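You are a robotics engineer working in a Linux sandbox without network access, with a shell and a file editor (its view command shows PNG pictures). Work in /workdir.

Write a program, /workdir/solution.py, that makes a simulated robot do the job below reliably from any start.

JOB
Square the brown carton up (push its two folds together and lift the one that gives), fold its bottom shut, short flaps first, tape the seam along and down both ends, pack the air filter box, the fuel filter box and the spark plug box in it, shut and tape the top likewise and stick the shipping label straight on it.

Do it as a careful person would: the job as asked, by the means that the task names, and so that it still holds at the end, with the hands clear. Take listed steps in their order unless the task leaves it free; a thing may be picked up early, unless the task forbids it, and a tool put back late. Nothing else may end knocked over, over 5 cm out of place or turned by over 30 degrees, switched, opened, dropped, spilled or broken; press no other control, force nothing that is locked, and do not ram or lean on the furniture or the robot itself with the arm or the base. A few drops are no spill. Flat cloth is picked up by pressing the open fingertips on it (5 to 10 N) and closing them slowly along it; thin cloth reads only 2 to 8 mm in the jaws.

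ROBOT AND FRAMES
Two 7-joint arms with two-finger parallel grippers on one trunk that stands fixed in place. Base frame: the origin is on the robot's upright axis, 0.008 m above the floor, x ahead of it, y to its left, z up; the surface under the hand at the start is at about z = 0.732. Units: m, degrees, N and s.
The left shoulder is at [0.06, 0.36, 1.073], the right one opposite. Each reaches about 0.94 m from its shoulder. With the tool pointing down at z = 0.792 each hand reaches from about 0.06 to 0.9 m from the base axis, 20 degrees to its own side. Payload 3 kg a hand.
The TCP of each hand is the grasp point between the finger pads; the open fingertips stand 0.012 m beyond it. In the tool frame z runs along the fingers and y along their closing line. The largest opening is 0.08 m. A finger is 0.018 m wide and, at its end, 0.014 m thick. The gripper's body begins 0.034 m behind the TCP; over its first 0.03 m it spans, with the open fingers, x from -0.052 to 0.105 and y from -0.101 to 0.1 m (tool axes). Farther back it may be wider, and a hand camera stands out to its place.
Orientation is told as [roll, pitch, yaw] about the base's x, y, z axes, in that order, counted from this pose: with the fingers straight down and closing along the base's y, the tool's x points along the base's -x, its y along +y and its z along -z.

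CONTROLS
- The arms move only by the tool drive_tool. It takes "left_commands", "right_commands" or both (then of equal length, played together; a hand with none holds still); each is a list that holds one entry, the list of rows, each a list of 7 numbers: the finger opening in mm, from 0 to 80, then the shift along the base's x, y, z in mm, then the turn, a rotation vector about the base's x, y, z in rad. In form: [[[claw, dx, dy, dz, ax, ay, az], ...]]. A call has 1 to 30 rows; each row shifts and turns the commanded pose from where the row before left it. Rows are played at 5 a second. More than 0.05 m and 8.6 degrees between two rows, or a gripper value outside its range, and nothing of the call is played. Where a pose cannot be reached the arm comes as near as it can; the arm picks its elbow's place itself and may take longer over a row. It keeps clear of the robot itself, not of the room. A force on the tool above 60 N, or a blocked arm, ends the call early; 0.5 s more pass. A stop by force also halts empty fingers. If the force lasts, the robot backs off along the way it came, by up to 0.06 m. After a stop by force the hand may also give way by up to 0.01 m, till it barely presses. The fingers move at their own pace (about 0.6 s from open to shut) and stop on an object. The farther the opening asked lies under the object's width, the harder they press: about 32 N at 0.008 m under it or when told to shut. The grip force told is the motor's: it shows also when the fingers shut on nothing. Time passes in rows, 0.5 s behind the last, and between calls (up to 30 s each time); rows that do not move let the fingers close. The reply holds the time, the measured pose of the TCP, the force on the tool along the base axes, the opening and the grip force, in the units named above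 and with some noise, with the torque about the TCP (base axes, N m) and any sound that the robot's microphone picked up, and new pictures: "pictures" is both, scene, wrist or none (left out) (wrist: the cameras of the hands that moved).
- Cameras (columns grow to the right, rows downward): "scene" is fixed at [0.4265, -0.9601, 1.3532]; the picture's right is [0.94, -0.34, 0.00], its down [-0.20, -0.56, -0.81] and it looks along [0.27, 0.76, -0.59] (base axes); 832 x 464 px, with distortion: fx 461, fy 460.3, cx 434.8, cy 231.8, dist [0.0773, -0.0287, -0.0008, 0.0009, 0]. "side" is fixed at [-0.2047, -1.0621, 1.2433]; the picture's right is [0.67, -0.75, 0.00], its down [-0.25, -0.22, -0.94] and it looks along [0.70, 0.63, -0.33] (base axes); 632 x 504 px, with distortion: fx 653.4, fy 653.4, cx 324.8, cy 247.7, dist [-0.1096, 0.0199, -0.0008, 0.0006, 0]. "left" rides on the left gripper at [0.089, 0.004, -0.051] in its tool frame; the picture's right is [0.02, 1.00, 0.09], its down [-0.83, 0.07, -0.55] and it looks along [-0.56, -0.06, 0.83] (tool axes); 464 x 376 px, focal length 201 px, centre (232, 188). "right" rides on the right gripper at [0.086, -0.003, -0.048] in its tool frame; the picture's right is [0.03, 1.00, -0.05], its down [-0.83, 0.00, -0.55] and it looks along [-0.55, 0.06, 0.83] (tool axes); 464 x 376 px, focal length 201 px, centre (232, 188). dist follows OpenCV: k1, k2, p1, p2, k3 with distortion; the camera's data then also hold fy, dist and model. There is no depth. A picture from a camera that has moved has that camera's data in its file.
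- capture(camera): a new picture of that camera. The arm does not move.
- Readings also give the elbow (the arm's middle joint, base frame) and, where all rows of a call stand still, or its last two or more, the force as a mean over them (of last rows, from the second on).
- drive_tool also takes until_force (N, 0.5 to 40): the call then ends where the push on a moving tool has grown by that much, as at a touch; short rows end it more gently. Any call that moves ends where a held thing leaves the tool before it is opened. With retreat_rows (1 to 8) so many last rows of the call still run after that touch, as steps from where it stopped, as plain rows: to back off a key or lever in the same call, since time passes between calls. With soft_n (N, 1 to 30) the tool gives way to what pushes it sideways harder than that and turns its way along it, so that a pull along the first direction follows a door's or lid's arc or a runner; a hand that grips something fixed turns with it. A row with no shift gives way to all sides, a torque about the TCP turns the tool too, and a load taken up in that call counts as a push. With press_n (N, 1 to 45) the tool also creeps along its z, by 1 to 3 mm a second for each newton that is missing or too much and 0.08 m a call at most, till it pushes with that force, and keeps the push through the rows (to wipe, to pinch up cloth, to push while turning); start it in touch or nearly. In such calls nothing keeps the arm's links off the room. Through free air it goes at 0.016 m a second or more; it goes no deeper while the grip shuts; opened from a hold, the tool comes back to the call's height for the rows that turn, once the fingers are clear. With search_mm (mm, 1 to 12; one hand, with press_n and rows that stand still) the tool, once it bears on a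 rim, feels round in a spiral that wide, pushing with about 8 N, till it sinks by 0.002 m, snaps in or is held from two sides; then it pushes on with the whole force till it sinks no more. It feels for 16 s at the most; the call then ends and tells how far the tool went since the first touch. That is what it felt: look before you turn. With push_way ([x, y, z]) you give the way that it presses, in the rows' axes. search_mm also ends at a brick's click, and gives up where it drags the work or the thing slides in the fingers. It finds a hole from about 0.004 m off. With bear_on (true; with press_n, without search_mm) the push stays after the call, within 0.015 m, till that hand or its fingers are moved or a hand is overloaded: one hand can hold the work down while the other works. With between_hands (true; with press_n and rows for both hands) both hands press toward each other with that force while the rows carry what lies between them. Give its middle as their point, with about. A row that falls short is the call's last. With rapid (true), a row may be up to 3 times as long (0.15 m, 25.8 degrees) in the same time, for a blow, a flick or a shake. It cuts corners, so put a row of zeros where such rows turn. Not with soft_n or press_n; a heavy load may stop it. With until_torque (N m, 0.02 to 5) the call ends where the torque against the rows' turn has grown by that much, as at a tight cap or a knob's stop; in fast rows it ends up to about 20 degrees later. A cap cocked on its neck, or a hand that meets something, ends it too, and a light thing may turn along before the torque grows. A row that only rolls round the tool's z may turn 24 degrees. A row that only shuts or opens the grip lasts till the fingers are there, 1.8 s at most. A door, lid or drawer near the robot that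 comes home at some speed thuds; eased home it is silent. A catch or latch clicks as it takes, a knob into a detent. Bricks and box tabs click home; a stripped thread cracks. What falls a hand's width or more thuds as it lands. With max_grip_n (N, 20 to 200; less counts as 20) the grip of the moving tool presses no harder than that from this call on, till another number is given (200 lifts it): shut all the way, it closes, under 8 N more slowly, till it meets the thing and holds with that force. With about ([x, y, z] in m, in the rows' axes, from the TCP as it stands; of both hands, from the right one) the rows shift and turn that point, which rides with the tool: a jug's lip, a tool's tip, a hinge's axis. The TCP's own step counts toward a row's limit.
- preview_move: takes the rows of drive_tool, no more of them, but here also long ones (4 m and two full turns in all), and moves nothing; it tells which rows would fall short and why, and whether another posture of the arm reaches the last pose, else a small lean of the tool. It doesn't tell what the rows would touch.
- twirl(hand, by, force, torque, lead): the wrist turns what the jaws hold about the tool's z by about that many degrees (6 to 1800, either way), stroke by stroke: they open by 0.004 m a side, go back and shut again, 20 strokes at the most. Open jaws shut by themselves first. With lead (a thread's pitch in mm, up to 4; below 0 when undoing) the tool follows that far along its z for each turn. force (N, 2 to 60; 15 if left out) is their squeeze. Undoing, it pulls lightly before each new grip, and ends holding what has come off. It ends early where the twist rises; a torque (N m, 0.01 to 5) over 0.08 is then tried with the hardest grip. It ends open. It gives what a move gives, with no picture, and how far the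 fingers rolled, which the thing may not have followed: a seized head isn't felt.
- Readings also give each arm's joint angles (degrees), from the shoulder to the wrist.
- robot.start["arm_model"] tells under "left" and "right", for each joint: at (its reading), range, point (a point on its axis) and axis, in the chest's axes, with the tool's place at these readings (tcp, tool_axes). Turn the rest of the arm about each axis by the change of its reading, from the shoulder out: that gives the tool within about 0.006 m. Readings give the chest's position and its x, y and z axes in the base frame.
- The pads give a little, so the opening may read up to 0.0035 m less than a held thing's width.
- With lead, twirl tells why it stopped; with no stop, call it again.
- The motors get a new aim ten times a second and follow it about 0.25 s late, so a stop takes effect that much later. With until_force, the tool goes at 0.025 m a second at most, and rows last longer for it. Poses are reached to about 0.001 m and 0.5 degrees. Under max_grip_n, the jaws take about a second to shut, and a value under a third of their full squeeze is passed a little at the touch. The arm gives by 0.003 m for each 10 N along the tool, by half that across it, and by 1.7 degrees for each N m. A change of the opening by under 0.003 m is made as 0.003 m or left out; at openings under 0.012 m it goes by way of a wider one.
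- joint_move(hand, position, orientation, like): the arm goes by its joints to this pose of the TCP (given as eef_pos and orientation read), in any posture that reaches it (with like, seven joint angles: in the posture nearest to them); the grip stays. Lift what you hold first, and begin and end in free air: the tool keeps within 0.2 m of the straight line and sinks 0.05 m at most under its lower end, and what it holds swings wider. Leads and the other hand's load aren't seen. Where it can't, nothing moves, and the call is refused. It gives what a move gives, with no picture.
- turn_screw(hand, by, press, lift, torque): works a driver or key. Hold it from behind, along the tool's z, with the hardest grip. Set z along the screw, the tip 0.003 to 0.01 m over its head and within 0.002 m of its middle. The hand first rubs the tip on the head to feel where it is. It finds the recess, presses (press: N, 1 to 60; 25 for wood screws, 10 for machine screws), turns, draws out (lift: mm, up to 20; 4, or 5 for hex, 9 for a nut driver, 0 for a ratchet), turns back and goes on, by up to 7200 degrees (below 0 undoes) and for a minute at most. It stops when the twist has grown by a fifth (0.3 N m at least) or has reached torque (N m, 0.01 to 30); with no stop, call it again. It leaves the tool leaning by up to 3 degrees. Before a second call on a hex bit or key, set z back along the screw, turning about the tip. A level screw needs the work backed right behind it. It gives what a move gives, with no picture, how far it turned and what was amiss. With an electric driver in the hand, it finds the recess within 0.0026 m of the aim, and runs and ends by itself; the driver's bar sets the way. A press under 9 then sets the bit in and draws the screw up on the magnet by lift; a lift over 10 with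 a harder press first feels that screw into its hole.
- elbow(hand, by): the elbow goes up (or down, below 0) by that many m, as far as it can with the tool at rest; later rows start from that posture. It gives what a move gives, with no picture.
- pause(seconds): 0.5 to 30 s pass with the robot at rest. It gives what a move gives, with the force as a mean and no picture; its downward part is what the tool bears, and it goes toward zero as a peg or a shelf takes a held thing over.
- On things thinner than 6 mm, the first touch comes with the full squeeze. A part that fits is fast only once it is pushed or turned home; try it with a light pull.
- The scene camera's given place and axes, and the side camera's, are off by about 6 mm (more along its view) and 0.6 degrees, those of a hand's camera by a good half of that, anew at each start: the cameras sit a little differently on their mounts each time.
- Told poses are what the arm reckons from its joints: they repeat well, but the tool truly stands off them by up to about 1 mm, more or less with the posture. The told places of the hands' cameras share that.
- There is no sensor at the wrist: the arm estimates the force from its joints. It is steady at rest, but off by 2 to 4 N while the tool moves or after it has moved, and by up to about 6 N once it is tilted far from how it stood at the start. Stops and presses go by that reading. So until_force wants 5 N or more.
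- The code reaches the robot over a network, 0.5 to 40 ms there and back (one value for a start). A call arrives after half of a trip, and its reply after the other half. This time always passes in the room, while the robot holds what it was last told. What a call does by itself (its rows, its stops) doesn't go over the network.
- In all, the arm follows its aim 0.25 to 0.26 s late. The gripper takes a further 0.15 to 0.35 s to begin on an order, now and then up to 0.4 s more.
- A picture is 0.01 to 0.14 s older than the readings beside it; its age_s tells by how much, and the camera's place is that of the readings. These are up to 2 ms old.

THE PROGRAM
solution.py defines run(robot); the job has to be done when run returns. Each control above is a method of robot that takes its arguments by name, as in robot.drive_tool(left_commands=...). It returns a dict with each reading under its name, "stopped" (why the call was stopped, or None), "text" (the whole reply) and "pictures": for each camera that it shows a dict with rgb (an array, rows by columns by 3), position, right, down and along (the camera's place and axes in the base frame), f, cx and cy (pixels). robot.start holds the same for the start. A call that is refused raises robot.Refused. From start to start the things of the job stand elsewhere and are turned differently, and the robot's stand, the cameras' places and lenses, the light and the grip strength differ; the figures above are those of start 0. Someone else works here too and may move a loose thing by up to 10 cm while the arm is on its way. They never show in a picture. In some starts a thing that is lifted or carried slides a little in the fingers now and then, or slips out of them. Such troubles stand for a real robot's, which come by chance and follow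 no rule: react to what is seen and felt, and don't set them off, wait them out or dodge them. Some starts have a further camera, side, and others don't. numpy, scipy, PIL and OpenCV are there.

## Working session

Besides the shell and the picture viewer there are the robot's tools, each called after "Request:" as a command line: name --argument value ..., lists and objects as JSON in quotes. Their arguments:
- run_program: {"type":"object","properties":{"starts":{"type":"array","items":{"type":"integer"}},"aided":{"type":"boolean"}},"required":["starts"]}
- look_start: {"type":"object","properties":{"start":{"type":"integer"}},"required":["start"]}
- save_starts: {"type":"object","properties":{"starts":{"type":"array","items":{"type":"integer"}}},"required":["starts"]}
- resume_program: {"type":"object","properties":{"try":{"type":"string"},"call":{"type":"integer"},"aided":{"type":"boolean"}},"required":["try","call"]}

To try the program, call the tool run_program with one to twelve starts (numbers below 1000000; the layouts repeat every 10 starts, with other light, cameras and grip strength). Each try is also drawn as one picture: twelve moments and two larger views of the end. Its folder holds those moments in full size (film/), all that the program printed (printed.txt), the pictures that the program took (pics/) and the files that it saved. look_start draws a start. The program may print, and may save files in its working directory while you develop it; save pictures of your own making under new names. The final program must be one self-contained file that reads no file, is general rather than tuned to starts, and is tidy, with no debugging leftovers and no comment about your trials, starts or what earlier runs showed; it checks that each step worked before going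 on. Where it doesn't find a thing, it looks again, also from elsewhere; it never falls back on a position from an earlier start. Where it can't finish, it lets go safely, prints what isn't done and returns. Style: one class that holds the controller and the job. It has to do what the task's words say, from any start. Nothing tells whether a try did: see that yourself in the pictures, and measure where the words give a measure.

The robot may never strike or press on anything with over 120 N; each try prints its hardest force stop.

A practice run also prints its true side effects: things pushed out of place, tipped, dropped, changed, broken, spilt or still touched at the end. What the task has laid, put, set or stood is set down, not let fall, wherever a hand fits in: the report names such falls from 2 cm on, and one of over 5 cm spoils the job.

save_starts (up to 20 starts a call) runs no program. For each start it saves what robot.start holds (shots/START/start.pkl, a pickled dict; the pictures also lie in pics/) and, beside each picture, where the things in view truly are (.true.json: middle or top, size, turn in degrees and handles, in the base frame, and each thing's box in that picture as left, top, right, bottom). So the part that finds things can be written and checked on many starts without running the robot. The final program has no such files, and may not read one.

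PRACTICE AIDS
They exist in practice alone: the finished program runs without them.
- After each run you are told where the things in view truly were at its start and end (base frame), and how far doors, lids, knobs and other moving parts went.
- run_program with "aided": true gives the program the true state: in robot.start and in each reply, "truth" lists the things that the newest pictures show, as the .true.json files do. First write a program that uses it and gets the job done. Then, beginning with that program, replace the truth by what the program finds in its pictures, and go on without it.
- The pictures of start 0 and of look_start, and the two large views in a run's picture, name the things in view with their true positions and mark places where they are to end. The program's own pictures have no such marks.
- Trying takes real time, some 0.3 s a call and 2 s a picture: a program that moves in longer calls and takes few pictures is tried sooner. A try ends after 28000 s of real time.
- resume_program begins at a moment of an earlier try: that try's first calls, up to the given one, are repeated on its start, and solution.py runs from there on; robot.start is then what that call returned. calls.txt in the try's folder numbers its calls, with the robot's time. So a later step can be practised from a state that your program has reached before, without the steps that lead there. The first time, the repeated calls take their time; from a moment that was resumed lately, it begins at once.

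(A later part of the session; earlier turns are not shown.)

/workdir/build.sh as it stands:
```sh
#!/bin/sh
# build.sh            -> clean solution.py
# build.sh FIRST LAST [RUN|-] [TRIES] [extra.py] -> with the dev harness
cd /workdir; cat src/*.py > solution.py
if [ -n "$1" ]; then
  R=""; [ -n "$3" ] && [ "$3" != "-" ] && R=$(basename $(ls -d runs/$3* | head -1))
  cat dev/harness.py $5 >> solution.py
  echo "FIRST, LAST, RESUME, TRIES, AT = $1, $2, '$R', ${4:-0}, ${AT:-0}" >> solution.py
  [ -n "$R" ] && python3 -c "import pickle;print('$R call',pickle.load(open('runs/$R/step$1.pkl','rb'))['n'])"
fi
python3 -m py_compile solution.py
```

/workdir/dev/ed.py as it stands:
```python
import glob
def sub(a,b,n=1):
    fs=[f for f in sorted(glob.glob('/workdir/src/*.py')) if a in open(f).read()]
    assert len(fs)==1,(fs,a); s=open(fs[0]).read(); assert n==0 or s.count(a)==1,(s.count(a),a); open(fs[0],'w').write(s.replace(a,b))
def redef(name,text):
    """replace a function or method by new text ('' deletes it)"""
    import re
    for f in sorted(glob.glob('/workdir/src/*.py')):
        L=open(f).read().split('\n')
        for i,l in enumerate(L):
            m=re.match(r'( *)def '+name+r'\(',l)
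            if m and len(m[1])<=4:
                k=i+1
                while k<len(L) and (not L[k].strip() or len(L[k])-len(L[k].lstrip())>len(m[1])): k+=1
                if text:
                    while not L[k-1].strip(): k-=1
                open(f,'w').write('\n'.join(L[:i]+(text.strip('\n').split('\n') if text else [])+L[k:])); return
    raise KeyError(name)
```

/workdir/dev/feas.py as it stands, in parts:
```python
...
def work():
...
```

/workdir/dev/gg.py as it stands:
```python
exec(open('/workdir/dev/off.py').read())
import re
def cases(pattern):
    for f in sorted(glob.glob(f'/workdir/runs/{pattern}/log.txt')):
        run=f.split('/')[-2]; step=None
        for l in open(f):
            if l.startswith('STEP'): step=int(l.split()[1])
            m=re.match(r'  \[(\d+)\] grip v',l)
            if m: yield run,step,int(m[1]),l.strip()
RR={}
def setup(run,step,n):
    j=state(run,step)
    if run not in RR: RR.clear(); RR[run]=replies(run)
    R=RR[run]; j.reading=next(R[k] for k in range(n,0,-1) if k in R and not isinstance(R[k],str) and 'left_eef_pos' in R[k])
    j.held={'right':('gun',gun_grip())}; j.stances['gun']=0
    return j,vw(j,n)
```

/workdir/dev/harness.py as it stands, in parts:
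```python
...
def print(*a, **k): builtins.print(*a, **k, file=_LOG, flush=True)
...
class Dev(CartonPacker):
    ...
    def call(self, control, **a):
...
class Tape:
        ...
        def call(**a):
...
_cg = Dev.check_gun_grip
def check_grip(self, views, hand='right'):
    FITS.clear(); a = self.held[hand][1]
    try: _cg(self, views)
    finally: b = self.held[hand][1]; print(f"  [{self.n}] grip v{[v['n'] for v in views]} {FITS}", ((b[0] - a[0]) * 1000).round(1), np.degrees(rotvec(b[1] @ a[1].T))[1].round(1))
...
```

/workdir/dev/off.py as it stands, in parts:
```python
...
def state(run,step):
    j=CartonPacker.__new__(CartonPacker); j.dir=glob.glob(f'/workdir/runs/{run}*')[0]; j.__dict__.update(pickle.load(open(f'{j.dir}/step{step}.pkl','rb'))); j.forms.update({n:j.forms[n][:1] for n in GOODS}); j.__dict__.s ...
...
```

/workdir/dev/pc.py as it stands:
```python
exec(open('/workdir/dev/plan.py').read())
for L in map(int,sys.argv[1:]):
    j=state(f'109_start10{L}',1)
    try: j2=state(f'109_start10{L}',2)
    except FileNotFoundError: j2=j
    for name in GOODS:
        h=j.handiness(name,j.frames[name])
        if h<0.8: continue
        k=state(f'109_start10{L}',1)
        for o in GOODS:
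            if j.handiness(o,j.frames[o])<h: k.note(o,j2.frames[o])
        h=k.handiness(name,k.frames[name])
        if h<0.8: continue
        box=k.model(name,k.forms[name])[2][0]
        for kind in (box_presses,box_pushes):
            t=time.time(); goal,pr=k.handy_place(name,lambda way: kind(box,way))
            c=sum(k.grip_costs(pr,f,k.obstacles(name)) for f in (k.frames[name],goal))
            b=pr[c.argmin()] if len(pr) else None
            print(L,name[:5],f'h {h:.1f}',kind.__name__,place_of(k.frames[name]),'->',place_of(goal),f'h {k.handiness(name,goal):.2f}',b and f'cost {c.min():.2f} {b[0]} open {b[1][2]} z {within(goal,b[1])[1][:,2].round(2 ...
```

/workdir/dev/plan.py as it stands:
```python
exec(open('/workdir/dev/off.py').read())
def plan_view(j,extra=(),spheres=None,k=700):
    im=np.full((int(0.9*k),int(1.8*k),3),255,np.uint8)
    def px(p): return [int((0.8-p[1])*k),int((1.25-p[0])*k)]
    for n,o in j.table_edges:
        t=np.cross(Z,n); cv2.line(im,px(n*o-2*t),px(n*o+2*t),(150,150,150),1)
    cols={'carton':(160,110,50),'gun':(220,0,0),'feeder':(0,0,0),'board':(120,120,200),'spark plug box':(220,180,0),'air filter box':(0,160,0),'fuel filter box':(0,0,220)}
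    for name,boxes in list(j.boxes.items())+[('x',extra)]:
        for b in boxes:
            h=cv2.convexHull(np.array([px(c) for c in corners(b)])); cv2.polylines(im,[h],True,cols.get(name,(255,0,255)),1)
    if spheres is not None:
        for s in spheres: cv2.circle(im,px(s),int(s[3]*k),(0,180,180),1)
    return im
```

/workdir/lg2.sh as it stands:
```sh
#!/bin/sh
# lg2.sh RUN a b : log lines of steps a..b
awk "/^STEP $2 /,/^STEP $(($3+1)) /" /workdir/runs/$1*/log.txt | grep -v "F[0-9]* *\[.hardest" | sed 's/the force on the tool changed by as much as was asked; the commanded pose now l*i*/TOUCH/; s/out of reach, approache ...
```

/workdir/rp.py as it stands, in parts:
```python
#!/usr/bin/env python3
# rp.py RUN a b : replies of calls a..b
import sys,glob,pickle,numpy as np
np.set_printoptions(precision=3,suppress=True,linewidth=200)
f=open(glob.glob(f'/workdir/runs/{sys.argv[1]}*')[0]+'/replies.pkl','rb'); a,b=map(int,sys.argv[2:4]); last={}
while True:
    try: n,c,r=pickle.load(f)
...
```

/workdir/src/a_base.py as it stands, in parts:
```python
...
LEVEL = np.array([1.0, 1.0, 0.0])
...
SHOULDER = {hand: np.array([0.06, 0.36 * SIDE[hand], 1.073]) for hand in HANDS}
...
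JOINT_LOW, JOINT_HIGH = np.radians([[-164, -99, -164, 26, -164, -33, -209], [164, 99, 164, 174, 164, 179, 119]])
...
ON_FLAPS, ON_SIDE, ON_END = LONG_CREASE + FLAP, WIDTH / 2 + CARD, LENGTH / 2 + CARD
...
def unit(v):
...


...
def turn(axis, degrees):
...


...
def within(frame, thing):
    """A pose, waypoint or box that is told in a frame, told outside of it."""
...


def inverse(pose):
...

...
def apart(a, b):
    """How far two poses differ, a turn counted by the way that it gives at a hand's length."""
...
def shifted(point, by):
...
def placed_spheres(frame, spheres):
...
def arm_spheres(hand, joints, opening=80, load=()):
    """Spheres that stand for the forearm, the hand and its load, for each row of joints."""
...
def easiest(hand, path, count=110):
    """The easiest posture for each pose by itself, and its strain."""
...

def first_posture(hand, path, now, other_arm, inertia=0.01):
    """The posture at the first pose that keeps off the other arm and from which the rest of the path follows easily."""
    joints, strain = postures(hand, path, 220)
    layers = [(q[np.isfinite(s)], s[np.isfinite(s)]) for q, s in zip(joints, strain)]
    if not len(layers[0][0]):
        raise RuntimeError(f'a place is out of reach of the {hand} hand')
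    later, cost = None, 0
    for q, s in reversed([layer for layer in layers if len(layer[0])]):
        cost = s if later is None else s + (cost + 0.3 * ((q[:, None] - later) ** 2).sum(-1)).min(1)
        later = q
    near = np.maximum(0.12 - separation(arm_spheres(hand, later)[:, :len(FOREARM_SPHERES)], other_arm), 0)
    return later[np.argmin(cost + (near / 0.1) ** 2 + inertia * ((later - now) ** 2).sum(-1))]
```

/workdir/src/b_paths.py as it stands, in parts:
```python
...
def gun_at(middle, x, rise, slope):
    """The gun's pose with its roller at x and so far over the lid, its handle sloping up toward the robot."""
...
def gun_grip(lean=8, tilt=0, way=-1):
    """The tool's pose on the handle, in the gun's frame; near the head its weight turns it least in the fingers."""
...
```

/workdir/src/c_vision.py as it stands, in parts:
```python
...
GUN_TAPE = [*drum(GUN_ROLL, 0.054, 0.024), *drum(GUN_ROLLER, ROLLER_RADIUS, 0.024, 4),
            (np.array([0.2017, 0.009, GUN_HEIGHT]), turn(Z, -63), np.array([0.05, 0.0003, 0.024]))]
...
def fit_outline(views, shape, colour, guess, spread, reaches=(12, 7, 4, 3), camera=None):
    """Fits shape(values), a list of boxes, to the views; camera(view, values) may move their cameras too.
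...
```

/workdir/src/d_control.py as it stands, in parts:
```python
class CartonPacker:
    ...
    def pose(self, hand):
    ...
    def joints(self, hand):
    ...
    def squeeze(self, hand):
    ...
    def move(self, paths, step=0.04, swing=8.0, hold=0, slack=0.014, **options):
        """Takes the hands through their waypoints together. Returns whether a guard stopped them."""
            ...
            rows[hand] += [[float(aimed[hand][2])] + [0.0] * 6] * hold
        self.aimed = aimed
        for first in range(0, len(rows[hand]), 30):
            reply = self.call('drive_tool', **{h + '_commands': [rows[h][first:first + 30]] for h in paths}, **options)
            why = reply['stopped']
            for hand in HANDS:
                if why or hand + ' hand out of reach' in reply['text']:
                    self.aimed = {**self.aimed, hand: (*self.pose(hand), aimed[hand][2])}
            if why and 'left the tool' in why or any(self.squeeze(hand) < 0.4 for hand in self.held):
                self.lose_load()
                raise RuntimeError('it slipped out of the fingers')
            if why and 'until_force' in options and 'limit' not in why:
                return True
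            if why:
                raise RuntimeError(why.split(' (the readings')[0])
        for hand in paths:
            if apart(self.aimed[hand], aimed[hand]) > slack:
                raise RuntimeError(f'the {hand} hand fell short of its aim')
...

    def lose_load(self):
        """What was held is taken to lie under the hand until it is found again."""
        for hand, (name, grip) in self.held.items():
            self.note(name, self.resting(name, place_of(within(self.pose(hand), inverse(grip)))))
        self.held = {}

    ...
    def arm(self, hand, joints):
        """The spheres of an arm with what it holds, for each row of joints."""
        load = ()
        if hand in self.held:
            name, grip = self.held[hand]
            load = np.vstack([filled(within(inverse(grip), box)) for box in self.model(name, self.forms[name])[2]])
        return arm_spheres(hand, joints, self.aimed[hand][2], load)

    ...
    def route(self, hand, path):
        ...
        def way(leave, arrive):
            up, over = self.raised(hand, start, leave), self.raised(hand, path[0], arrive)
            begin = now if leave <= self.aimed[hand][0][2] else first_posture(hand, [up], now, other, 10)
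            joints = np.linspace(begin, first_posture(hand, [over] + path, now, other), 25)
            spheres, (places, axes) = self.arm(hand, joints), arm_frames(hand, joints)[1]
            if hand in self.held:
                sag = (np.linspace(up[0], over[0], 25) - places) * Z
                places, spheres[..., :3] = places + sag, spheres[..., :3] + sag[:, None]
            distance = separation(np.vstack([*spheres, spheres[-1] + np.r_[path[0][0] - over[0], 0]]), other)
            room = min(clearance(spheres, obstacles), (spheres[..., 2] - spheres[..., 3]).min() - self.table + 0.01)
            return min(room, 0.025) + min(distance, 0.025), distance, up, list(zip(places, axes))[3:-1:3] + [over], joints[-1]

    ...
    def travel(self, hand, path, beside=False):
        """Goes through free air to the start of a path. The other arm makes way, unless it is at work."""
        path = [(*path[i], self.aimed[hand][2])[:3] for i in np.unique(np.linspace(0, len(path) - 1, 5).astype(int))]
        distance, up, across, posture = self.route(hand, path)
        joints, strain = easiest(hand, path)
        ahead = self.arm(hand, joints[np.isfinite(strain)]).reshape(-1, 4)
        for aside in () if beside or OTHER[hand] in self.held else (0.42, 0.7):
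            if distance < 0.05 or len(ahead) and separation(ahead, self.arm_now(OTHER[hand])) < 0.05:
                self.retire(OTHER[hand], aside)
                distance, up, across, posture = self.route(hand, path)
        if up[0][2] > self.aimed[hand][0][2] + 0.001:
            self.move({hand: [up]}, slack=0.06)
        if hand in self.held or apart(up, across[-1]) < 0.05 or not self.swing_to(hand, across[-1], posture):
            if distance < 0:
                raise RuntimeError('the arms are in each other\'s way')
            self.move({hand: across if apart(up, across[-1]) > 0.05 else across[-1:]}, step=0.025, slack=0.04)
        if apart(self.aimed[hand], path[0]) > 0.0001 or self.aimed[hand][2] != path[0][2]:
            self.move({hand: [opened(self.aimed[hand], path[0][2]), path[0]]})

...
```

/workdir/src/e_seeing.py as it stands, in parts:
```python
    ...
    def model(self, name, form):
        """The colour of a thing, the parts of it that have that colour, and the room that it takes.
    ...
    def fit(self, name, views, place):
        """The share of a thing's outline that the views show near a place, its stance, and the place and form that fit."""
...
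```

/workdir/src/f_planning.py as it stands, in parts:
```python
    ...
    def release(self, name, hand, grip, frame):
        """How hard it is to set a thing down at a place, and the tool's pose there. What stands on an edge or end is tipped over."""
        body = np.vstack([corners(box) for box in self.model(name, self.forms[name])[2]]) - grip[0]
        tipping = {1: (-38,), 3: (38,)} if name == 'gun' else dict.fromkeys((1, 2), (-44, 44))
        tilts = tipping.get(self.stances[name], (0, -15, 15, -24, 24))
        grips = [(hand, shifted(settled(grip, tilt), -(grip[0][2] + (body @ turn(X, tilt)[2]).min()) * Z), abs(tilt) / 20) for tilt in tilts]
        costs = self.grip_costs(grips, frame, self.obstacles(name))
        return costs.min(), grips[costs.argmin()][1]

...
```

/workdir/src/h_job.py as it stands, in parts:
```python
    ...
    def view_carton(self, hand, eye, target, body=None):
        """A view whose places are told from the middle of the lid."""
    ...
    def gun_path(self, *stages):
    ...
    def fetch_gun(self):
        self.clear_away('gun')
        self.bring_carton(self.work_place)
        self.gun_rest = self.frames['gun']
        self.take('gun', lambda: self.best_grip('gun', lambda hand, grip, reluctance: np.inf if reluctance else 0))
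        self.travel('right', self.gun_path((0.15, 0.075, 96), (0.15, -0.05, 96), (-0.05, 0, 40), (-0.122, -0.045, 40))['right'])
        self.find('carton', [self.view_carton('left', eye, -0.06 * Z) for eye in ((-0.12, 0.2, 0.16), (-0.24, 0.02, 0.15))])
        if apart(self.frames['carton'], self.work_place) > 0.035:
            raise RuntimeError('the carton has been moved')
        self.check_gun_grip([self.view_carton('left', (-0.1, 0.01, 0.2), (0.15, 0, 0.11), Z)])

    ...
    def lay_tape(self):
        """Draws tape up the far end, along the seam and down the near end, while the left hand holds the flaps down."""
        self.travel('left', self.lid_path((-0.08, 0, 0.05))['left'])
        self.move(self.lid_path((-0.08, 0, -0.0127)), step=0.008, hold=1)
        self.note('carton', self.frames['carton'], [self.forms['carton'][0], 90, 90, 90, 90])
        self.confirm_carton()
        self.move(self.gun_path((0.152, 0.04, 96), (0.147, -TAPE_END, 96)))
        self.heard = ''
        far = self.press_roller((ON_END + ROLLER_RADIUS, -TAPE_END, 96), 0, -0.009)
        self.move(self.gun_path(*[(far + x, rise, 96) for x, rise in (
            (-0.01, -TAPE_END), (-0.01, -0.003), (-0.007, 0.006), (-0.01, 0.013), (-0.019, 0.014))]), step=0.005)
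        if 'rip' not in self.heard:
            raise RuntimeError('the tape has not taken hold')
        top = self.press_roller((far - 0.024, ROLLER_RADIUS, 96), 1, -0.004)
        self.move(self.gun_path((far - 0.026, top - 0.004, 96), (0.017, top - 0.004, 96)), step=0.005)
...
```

```bash
cd /workdir
./rp.py 111_start107 1051 1058 | cut -c1-200; cat > /tmp/a.py <<'EOF'
exec(open('/workdir/dev/gg.py').read())
for L in (2,4,7,5,0,8):
    try: j=state(f'111_start10{L}',9)
    except Exception: j=state(f'109_start10{L}',9)
    for lean in (8,19):
        S=[(0.15,0.075,96),(0.15,0.04,96),(0.15,0.02,96),(0.15,0.075,88),(0.15,0.075,80),(0.147,-0.044,96),(0.12,0.014,96)]
        P=[within(j.work_place,within(gun_at(ON_FLAPS,*s),gun_grip(lean))) for s in S]
        q,s=easiest('right',P,220); print(L,lean,s.round(2),np.degrees(q[1]).round())
EOF
python3 /tmp/a.py
```

```text
1051 drive L[0.45 0.42 1.04][0 0 0] F[0 1 0] g79.9/0 R[ 0.828 -0.478  0.798][  0  -8 -64] F[0 2 1] g59.9/0 
1052 drive R[ 0.827 -0.477  0.767][  0  -8 -64] F[-1  1  1] g59.9/0 
1053 drive R[ 0.827 -0.477  0.767][  0  -8 -64] F[-2  2  2] g21.9/21 
1054 drive R[ 0.828 -0.477  0.793][  0  -8 -64] F[0 1 0] g25.1/0 
1055 drive L[0.45 0.42 1.1 ][0 0 0] F[-1  2  0] g79.9/0 R[ 0.827 -0.477  0.793][  0  -8 -64] F[0 0 0] g21.9/21 
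1056 drive R[ 0.827 -0.478  0.793][  0  -8 -64] F[1 1 0] g41.8/0 
1057 drive R[ 0.825 -0.473  0.85 ][  0  -8 -64] F[ 0  2 -1] g41.8/0 
1058 joint R[ 0.45 -0.42  1.04][0 0 0] F[ 1  1 -1] g41.8/0 
2 8 [0.08 0.03 0.04 0.03 0.   0.01 0.01] [ 0. 55. 17. 49. 73. 64. 86.]
2 19 [0.92 0.22 0.12 0.   0.   0.01 0.  ] [ 4. 58. 12. 40. 63. 67. 97.]
4 8 [0.11 0.03 0.03 0.02 0.03 0.04 0.  ] [ 9. 55.  5. 47. 82. 70. 86.]
4 19 [ inf 0.34 0.18 0.   0.   0.02 0.  ] [ 9. 59.  5. 37. 68. 71. 97.]
7 8 [0.1  0.04 0.01 0.01 0.02 0.02 0.02] [ 2. 57. 20. 48. 70. 65. 86.]
7 19 [1.06 0.25 0.14 0.   0.   0.01 0.  ] [ 4. 59. 18. 39. 56. 68. 97.]
5 8 [0.01 0.04 0.02 0.02 0.01 0.02 0.  ] [-3. 52. 26. 58. 70. 56. 83.]
5 19 [0.03 0.   0.01 0.   0.   0.   0.  ] [ 9. 51.  3. 51. 72. 63. 92.]
0 8 [0.   0.   0.01 0.   0.01 0.01 0.02] [-5. 48.  8. 61. 77. 84. 79.]
0 19 [0. 0. 0. 0. 0. 0. 0.] [ 4. 48. -7. 56. 77. 87. 83.]
8 8 [0.02 0.04 0.01 0.02 0.02 0.01 0.03] [ 25.  40. -32.  77. 107.  80.  76.]
8 19 [0.   0.   0.01 0.   0.   0.   0.  ] [ 2. 37.  4. 73. 75. 64. 83.]
```

```bash
cd /workdir && cat > /tmp/b.py <<'EOF'
exec(open('/workdir/dev/gg.py').read())
grip=gun_grip()
def slipped(values): return grip[0] + [values[0], 0, values[1]], turn(Y, values[2]) @ grip[1], grip[2]
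seen=set()
for pat in ('100_*','109_*','111_*'):
  for run,step,n,l in cases(pat):
    if (run,step) in seen and run!='111_start109' or run.startswith('100'): continue
    seen.add((run,step))
    j,v=setup(run,step,n)
    def shape(values): return [within(within(j.pose('right'), inverse(slipped(values))), part) for part in GUN_TAPE]
    w=dict(v,tones=cv2.morphologyEx(v['tones'],cv2.MORPH_CLOSE,np.ones((9,1),np.uint8)))
    out=[]
    for view in (v,w):
        values,share=max((fit_outline([view], shape, 'tape', [0, 0, swing], [0.015, 0.002, 10], (24, 14, 7, 4, 3)) for swing in (0, -15)),key=lambda fit: fit[1] - abs(fit[0][2]) / 100)
        out.append(f'{share:.2f} x{values[0]*1000:5.1f} s{values[2]:5.1f}')
    values,share=max((fit_outline([w], shape, 'tape', [x, 0, swing], [0.01, 0.002, 8]) for x in (0,-0.015,0.015) for swing in (0, -6,-12,6)),key=lambda fit: fit[1] - abs(fit[0][0])*3)
    out.append(f'{share:.2f} x{values[0]*1000:5.1f} s{values[2]:5.1f}')
    print(run,n,*out,sep=' | ')
EOF
time python3 /tmp/b.py
```

```text
109_start100 | 326 | 0.89 x  2.3 s -0.4 | 0.91 x  2.3 s -0.3 | 0.92 x  2.3 s -0.3
109_start100 | 583 | 0.92 x  2.3 s -0.4 | 0.91 x  2.3 s -0.5 | 0.92 x  2.4 s -0.5
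109_start101 | 274 | 0.95 x  2.1 s  0.2 | 0.95 x  2.1 s  0.1 | 0.96 x  2.1 s  0.2
109_start101 | 515 | 0.86 x  0.6 s  0.2 | 0.88 x  0.6 s  0.2 | 0.89 x  0.7 s  0.2
109_start103 | 269 | 0.89 x -0.1 s -0.3 | 0.95 x -0.1 s -0.2 | 0.95 x  0.0 s -0.2
109_start103 | 491 | 0.82 x -1.1 s -0.4 | 0.88 x -1.1 s -0.3 | 0.88 x -1.0 s -0.3
109_start104 | 228 | 0.86 x  1.7 s -0.3 | 0.88 x  1.7 s -0.3 | 0.88 x  1.6 s -0.3
109_start104 | 445 | 0.83 x  3.0 s -0.5 | 0.83 x  3.0 s -0.5 | 0.85 x  3.1 s -0.5
109_start106 | 247 | 0.78 x  0.1 s  0.1 | 0.78 x  0.1 s  0.2 | 0.85 x  0.1 s  0.0
109_start106 | 529 | 0.82 x -1.1 s  0.0 | 0.92 x -1.0 s -0.1 | 0.91 x -0.9 s -0.1
109_start107 | 332 | 0.89 x  1.2 s -3.5 | 0.91 x  1.2 s -3.5 | 0.93 x  1.4 s -3.6
109_start108 | 277 | 0.94 x  3.0 s -0.6 | 0.94 x  3.0 s -0.5 | 0.95 x  3.1 s -0.6
109_start108 | 498 | 0.87 x  4.5 s -0.2 | 0.89 x  4.5 s -0.2 | 0.89 x  4.3 s -0.2
109_start109 | 328 | 0.93 x  1.0 s  0.4 | 0.94 x  1.0 s  0.4 | 0.95 x  1.1 s  0.5
111_start101 | 285 | 0.93 x  1.8 s  0.2 | 0.97 x  1.9 s  0.1 | 0.98 x  1.9 s  0.1
111_start101 | 528 | 0.87 x  2.3 s  0.2 | 0.87 x  2.3 s  0.2 | 0.89 x  2.1 s  0.1
111_start102 | 262 | 0.83 x  1.4 s -0.0 | 0.84 x  1.4 s -0.0 | 0.86 x  1.5 s -0.0
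111_start102 | 475 | 0.85 x  1.3 s -0.1 | 0.89 x  1.3 s -0.1 | 0.91 x  1.2 s -0.1
111_start105 | 277 | 0.88 x -0.6 s -7.2 | 0.90 x -0.6 s -7.1 | 0.91 x -0.6 s -7.1
111_start105 | 506 | 0.92 x  0.5 s  0.6 | 0.93 x  0.5 s  0.5 | 0.94 x  0.5 s  0.5
111_start106 | 247 | 0.77 x -0.8 s  0.0 | 0.79 x -0.8 s  0.0 | 0.80 x -0.8 s  0.0
111_start106 | 461 | 0.84 x -0.3 s -0.1 | 0.88 x -0.3 s -0.3 | 0.88 x -0.2 s -0.2
111_start107 | 323 | 0.87 x  1.1 s-10.6 | 0.89 x  1.0 s-10.5 | 0.90 x  0.8 s-10.5
111_start107 | 585 | 0.84 x  0.4 s-11.0 | 0.84 x  0.4 s-11.0 | 0.85 x  0.2 s-10.9
111_start109 | 285 | 0.85 x  0.7 s  0.0 | 0.86 x  0.7 s  0.0 | 0.87 x  0.6 s  0.1
111_start109 | 502 | 0.75 x 20.0 s  0.4 | 0.87 x  5.1 s -0.1 | 0.91 x  1.9 s  0.1
111_start109 | 535 | 0.71 x 20.0 s  0.4 | 0.90 x  1.7 s -0.0 | 0.90 x  1.6 s -0.1
111_start109 | 569 | 0.69 x 20.3 s  0.7 | 0.93 x  2.1 s  0.3 | 0.93 x  2.0 s  0.2
111_start109 | 604 | 0.62 x 19.9 s  0.7 | 0.86 x  5.0 s  0.1 | 0.93 x  1.9 s  0.2
111_start109 | 641 | 0.67 x 19.6 s  0.8 | 0.90 x  1.4 s  0.4 | 0.93 x  1.4 s  0.4
111_start109 | 700 | 0.88 x  5.2 s  0.3 | 0.88 x  5.2 s  0.3 | 0.91 x  2.0 s  0.5
real	0m30.410s
user	0m28.168s
sys	0m0.783s
```

```bash
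cd /workdir && cat > /tmp/e.py <<'EOF'
exec(open('/workdir/dev/ed.py').read())
redef('check_gun_grip','''
    def check_gun_grip(self, view):
        """Sees how the gun truly lies between the fingers, where it can slide and swing."""
        grip = self.held['right'][1]
        matt = dict(view, tones=cv2.morphologyEx(view['tones'], cv2.MORPH_CLOSE, np.ones((9, 1), np.uint8)))

        def slipped(values):
            return grip[0] + [values[0], 0, values[1]], turn(Y, values[2]) @ grip[1], grip[2]

        def shape(values):
            return [within(within(self.pose('right'), inverse(slipped(values))), part) for part in GUN_TAPE]

        fits = [fit_outline([matt], shape, 'tape', [slide, 0, swing], [0.01, 0.002, 8])
                for slide in (0, -0.015, 0.015, -0.03) for swing in (0, -6, -12, 6)]
        values, share = max(fits, key=lambda fit: fit[1] - 3 * abs(fit[0][0]))
        if share < 0.4:
            raise RuntimeError('the gun does not show in the hand')
        self.held['right'] = 'gun', slipped(values)
        if apart(slipped(values), gun_grip()) > 0.024:
            raise RuntimeError('the gun has slid in the fingers')
''')
sub("self.check_gun_grip([self.view_carton('left', (-0.1, 0.01, 0.2), (0.15, 0, 0.11), Z)])","self.check_gun_grip(self.view_carton('left', (-0.1, 0.01, 0.2), (0.15, 0, 0.11), Z))")
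sub("self.gun_path((0.15, 0.075, 96), (0.15, -0.05, 96)","self.gun_path((0.15, 0.075, 90), (0.15, -0.05, 96)")
sub("self.gun_path((0.152, 0.04, 96), (0.147","self.gun_path((0.152, 0.025, 96), (0.147")
sub('''            if why and 'left the tool' in why or any(self.squeeze(hand) < 0.4 for hand in self.held):
''','''            if why and 'left the tool' in why or not self.still_holds():
''')
sub('''    def lose_load(self):
''','''    def still_holds(self):
        """Whether the fingers feel what they were holding; a grip that reads slack is read once more."""
        if any(self.squeeze(hand) < 0.4 for hand in self.held):
            self.call('pause', seconds=1)
        return all(self.squeeze(hand) >= 0.4 for hand in self.held)

    def lose_load(self):
''')
sub('''        """The spheres of an arm with what it holds, for each row of joints."""''','''        """The spheres of an arm with what it holds, for each row of joints. The gun is given room to sag in the fingers."""''')
sub('''for box in self.model(name, self.forms[name])[2]])
        return arm_spheres(''','''for box in self.model(name, self.forms[name])[2]])
            if name == 'gun':
                load = np.vstack([load, placed_spheres((0 * X, turn(grip[1][1], 11)), load)])
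        return arm_spheres(''')
EOF
python3 /tmp/e.py; sed -i "s/def check_grip(self, views, hand='right'):/def check_grip(self, view, hand='right'):\n    views = [view]/; s/try: _cg(self, views)/try: _cg(self, view)/" dev/harness.py; ./rp.py 111_start102 285 294 q | cut -c1-220; W=150 ./lg2.sh 111_start102 1 1 | grep gun
```

```text
285 drive L[0.733 0.205 0.995][ 0 26 78] F[3 0 1] g80.0/0 q[ 8 30 -1 88 29 67 72] R[0.466 0.004 1.145][ 76  59 -27] F[  1  -1 -10] g22.0/58 q[-57  73 105 152  19 -20  65] 
286 drive R[ 0.841 -0.394  1.111][ 18   3 -25] F[ 0 -1 -4] g22.0/58 q[-18  58  37  30 -14  92  26] 
287 drive R[ 0.841 -0.404  1.11 ][ 16   2 -24] F[ 1 -1 -5] g22.0/58 q[-18  58  36  29 -15  92  24] 
288 drive L[0.736 0.223 1.051][ 0 26 78] F[ 2 -1 -1] g80.0/0 q[ 6 28 -2 84 28 74 74] 
289 drive R[ 0.839 -0.405  1.116][ 16   2 -24] F[ 0 -2 -5] g22.0/58 q[-16  61  36  22 -16  96  24] 
290 drive R[ 0.853 -0.493  0.805][  0  -8 -16] F[ 0  0 -3] g22.0/58 q[-21  66  20  58 -24  51  16] 
291 drive R[ 0.853 -0.493  0.773][  0  -8 -16] F[ 0  0 -3] g22.0/58 q[-20  70  19  55 -24  50  16] 
292 drive R[ 0.853 -0.493  0.773][  0  -8 -16] F[-1  0  0] g60.0/0 q[-20  70  19  55 -24  50  16] 
293 drive R[ 0.85  -0.492  0.863][  0  -8 -16] F[-2  0  0] g80.0/0 q[-23  60  22  62 -24  54  16] 
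 [101] gun v[99, 101] [0.96] [ 0.88 -0.47 -15.223] [] true at [-1. -0.2 27.8] yaw 0.2
 [103] gun v[103] [1.0] [ 0.885 -0.47 -15.538] [] true at [-5.4 -1.6 27.8] yaw 0.5
 [113] gun v[113] [1.0] [ 0.806 -0.479 -15.58 ] [] true at [-5.7 -0.7 27.8] yaw 0.6
```

```bash
cd /workdir && cat > /tmp/e.py <<'EOF'
exec(open('/workdir/dev/ed.py').read())
redef('raised','')
sub('''def first_posture(hand,''','''def within_reach(hand, pose):
    """The pose drawn toward the shoulder as far as reach asks."""
    choices = [shifted(pose, unit((SHOULDER[hand] - pose[0]) * LEVEL) * d) for d in np.arange(0, 0.14, 0.01)]
    joints, strain = easiest(hand, choices)
    return choices[np.argmax(np.isfinite(strain) & (joints[:, 3] > JOINT_LOW[3] + 0.2))]


def raised(hand, pose, level):
    return within_reach(hand, shifted(pose, (level - pose[0][2]) * Z)) if level > pose[0][2] else pose


def first_posture(hand,''')
import re
for f in glob.glob('/workdir/src/*.py'):
    s=open(f).read(); open(f,'w').write(s.replace('self.raised(','raised('))
sub('''            self.move({hand: across if apart(up, across[-1]) > 0.05 else across[-1:]}, step=0.025, slack=0.04)
''','''            between = [within_reach(hand, pose) for pose in across[:-1] if apart(up, across[-1]) > 0.05]
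            self.move({hand: between + across[-1:]}, step=0.025, slack=0.04)
''')
EOF
python3 /tmp/e.py; ./build.sh 0 23 - 4; grep -n "raised(" src/*.py | cut -c1-150
```

```text
src/a_base.py:231:def raised(hand, pose, level):
src/d_control.py:130:            up, over = raised(hand, start, leave), raised(hand, path[0], arrive)
src/g_handling.py:30:            self.travel(hand, [opened(raised(hand, planned, planned[0][2] + 0.09), 80), planned])
src/g_handling.py:85:        self.move({hand: [away, opened(raised(hand, away, away[0][2] + 0.05), 80)]}, hold=1)
```

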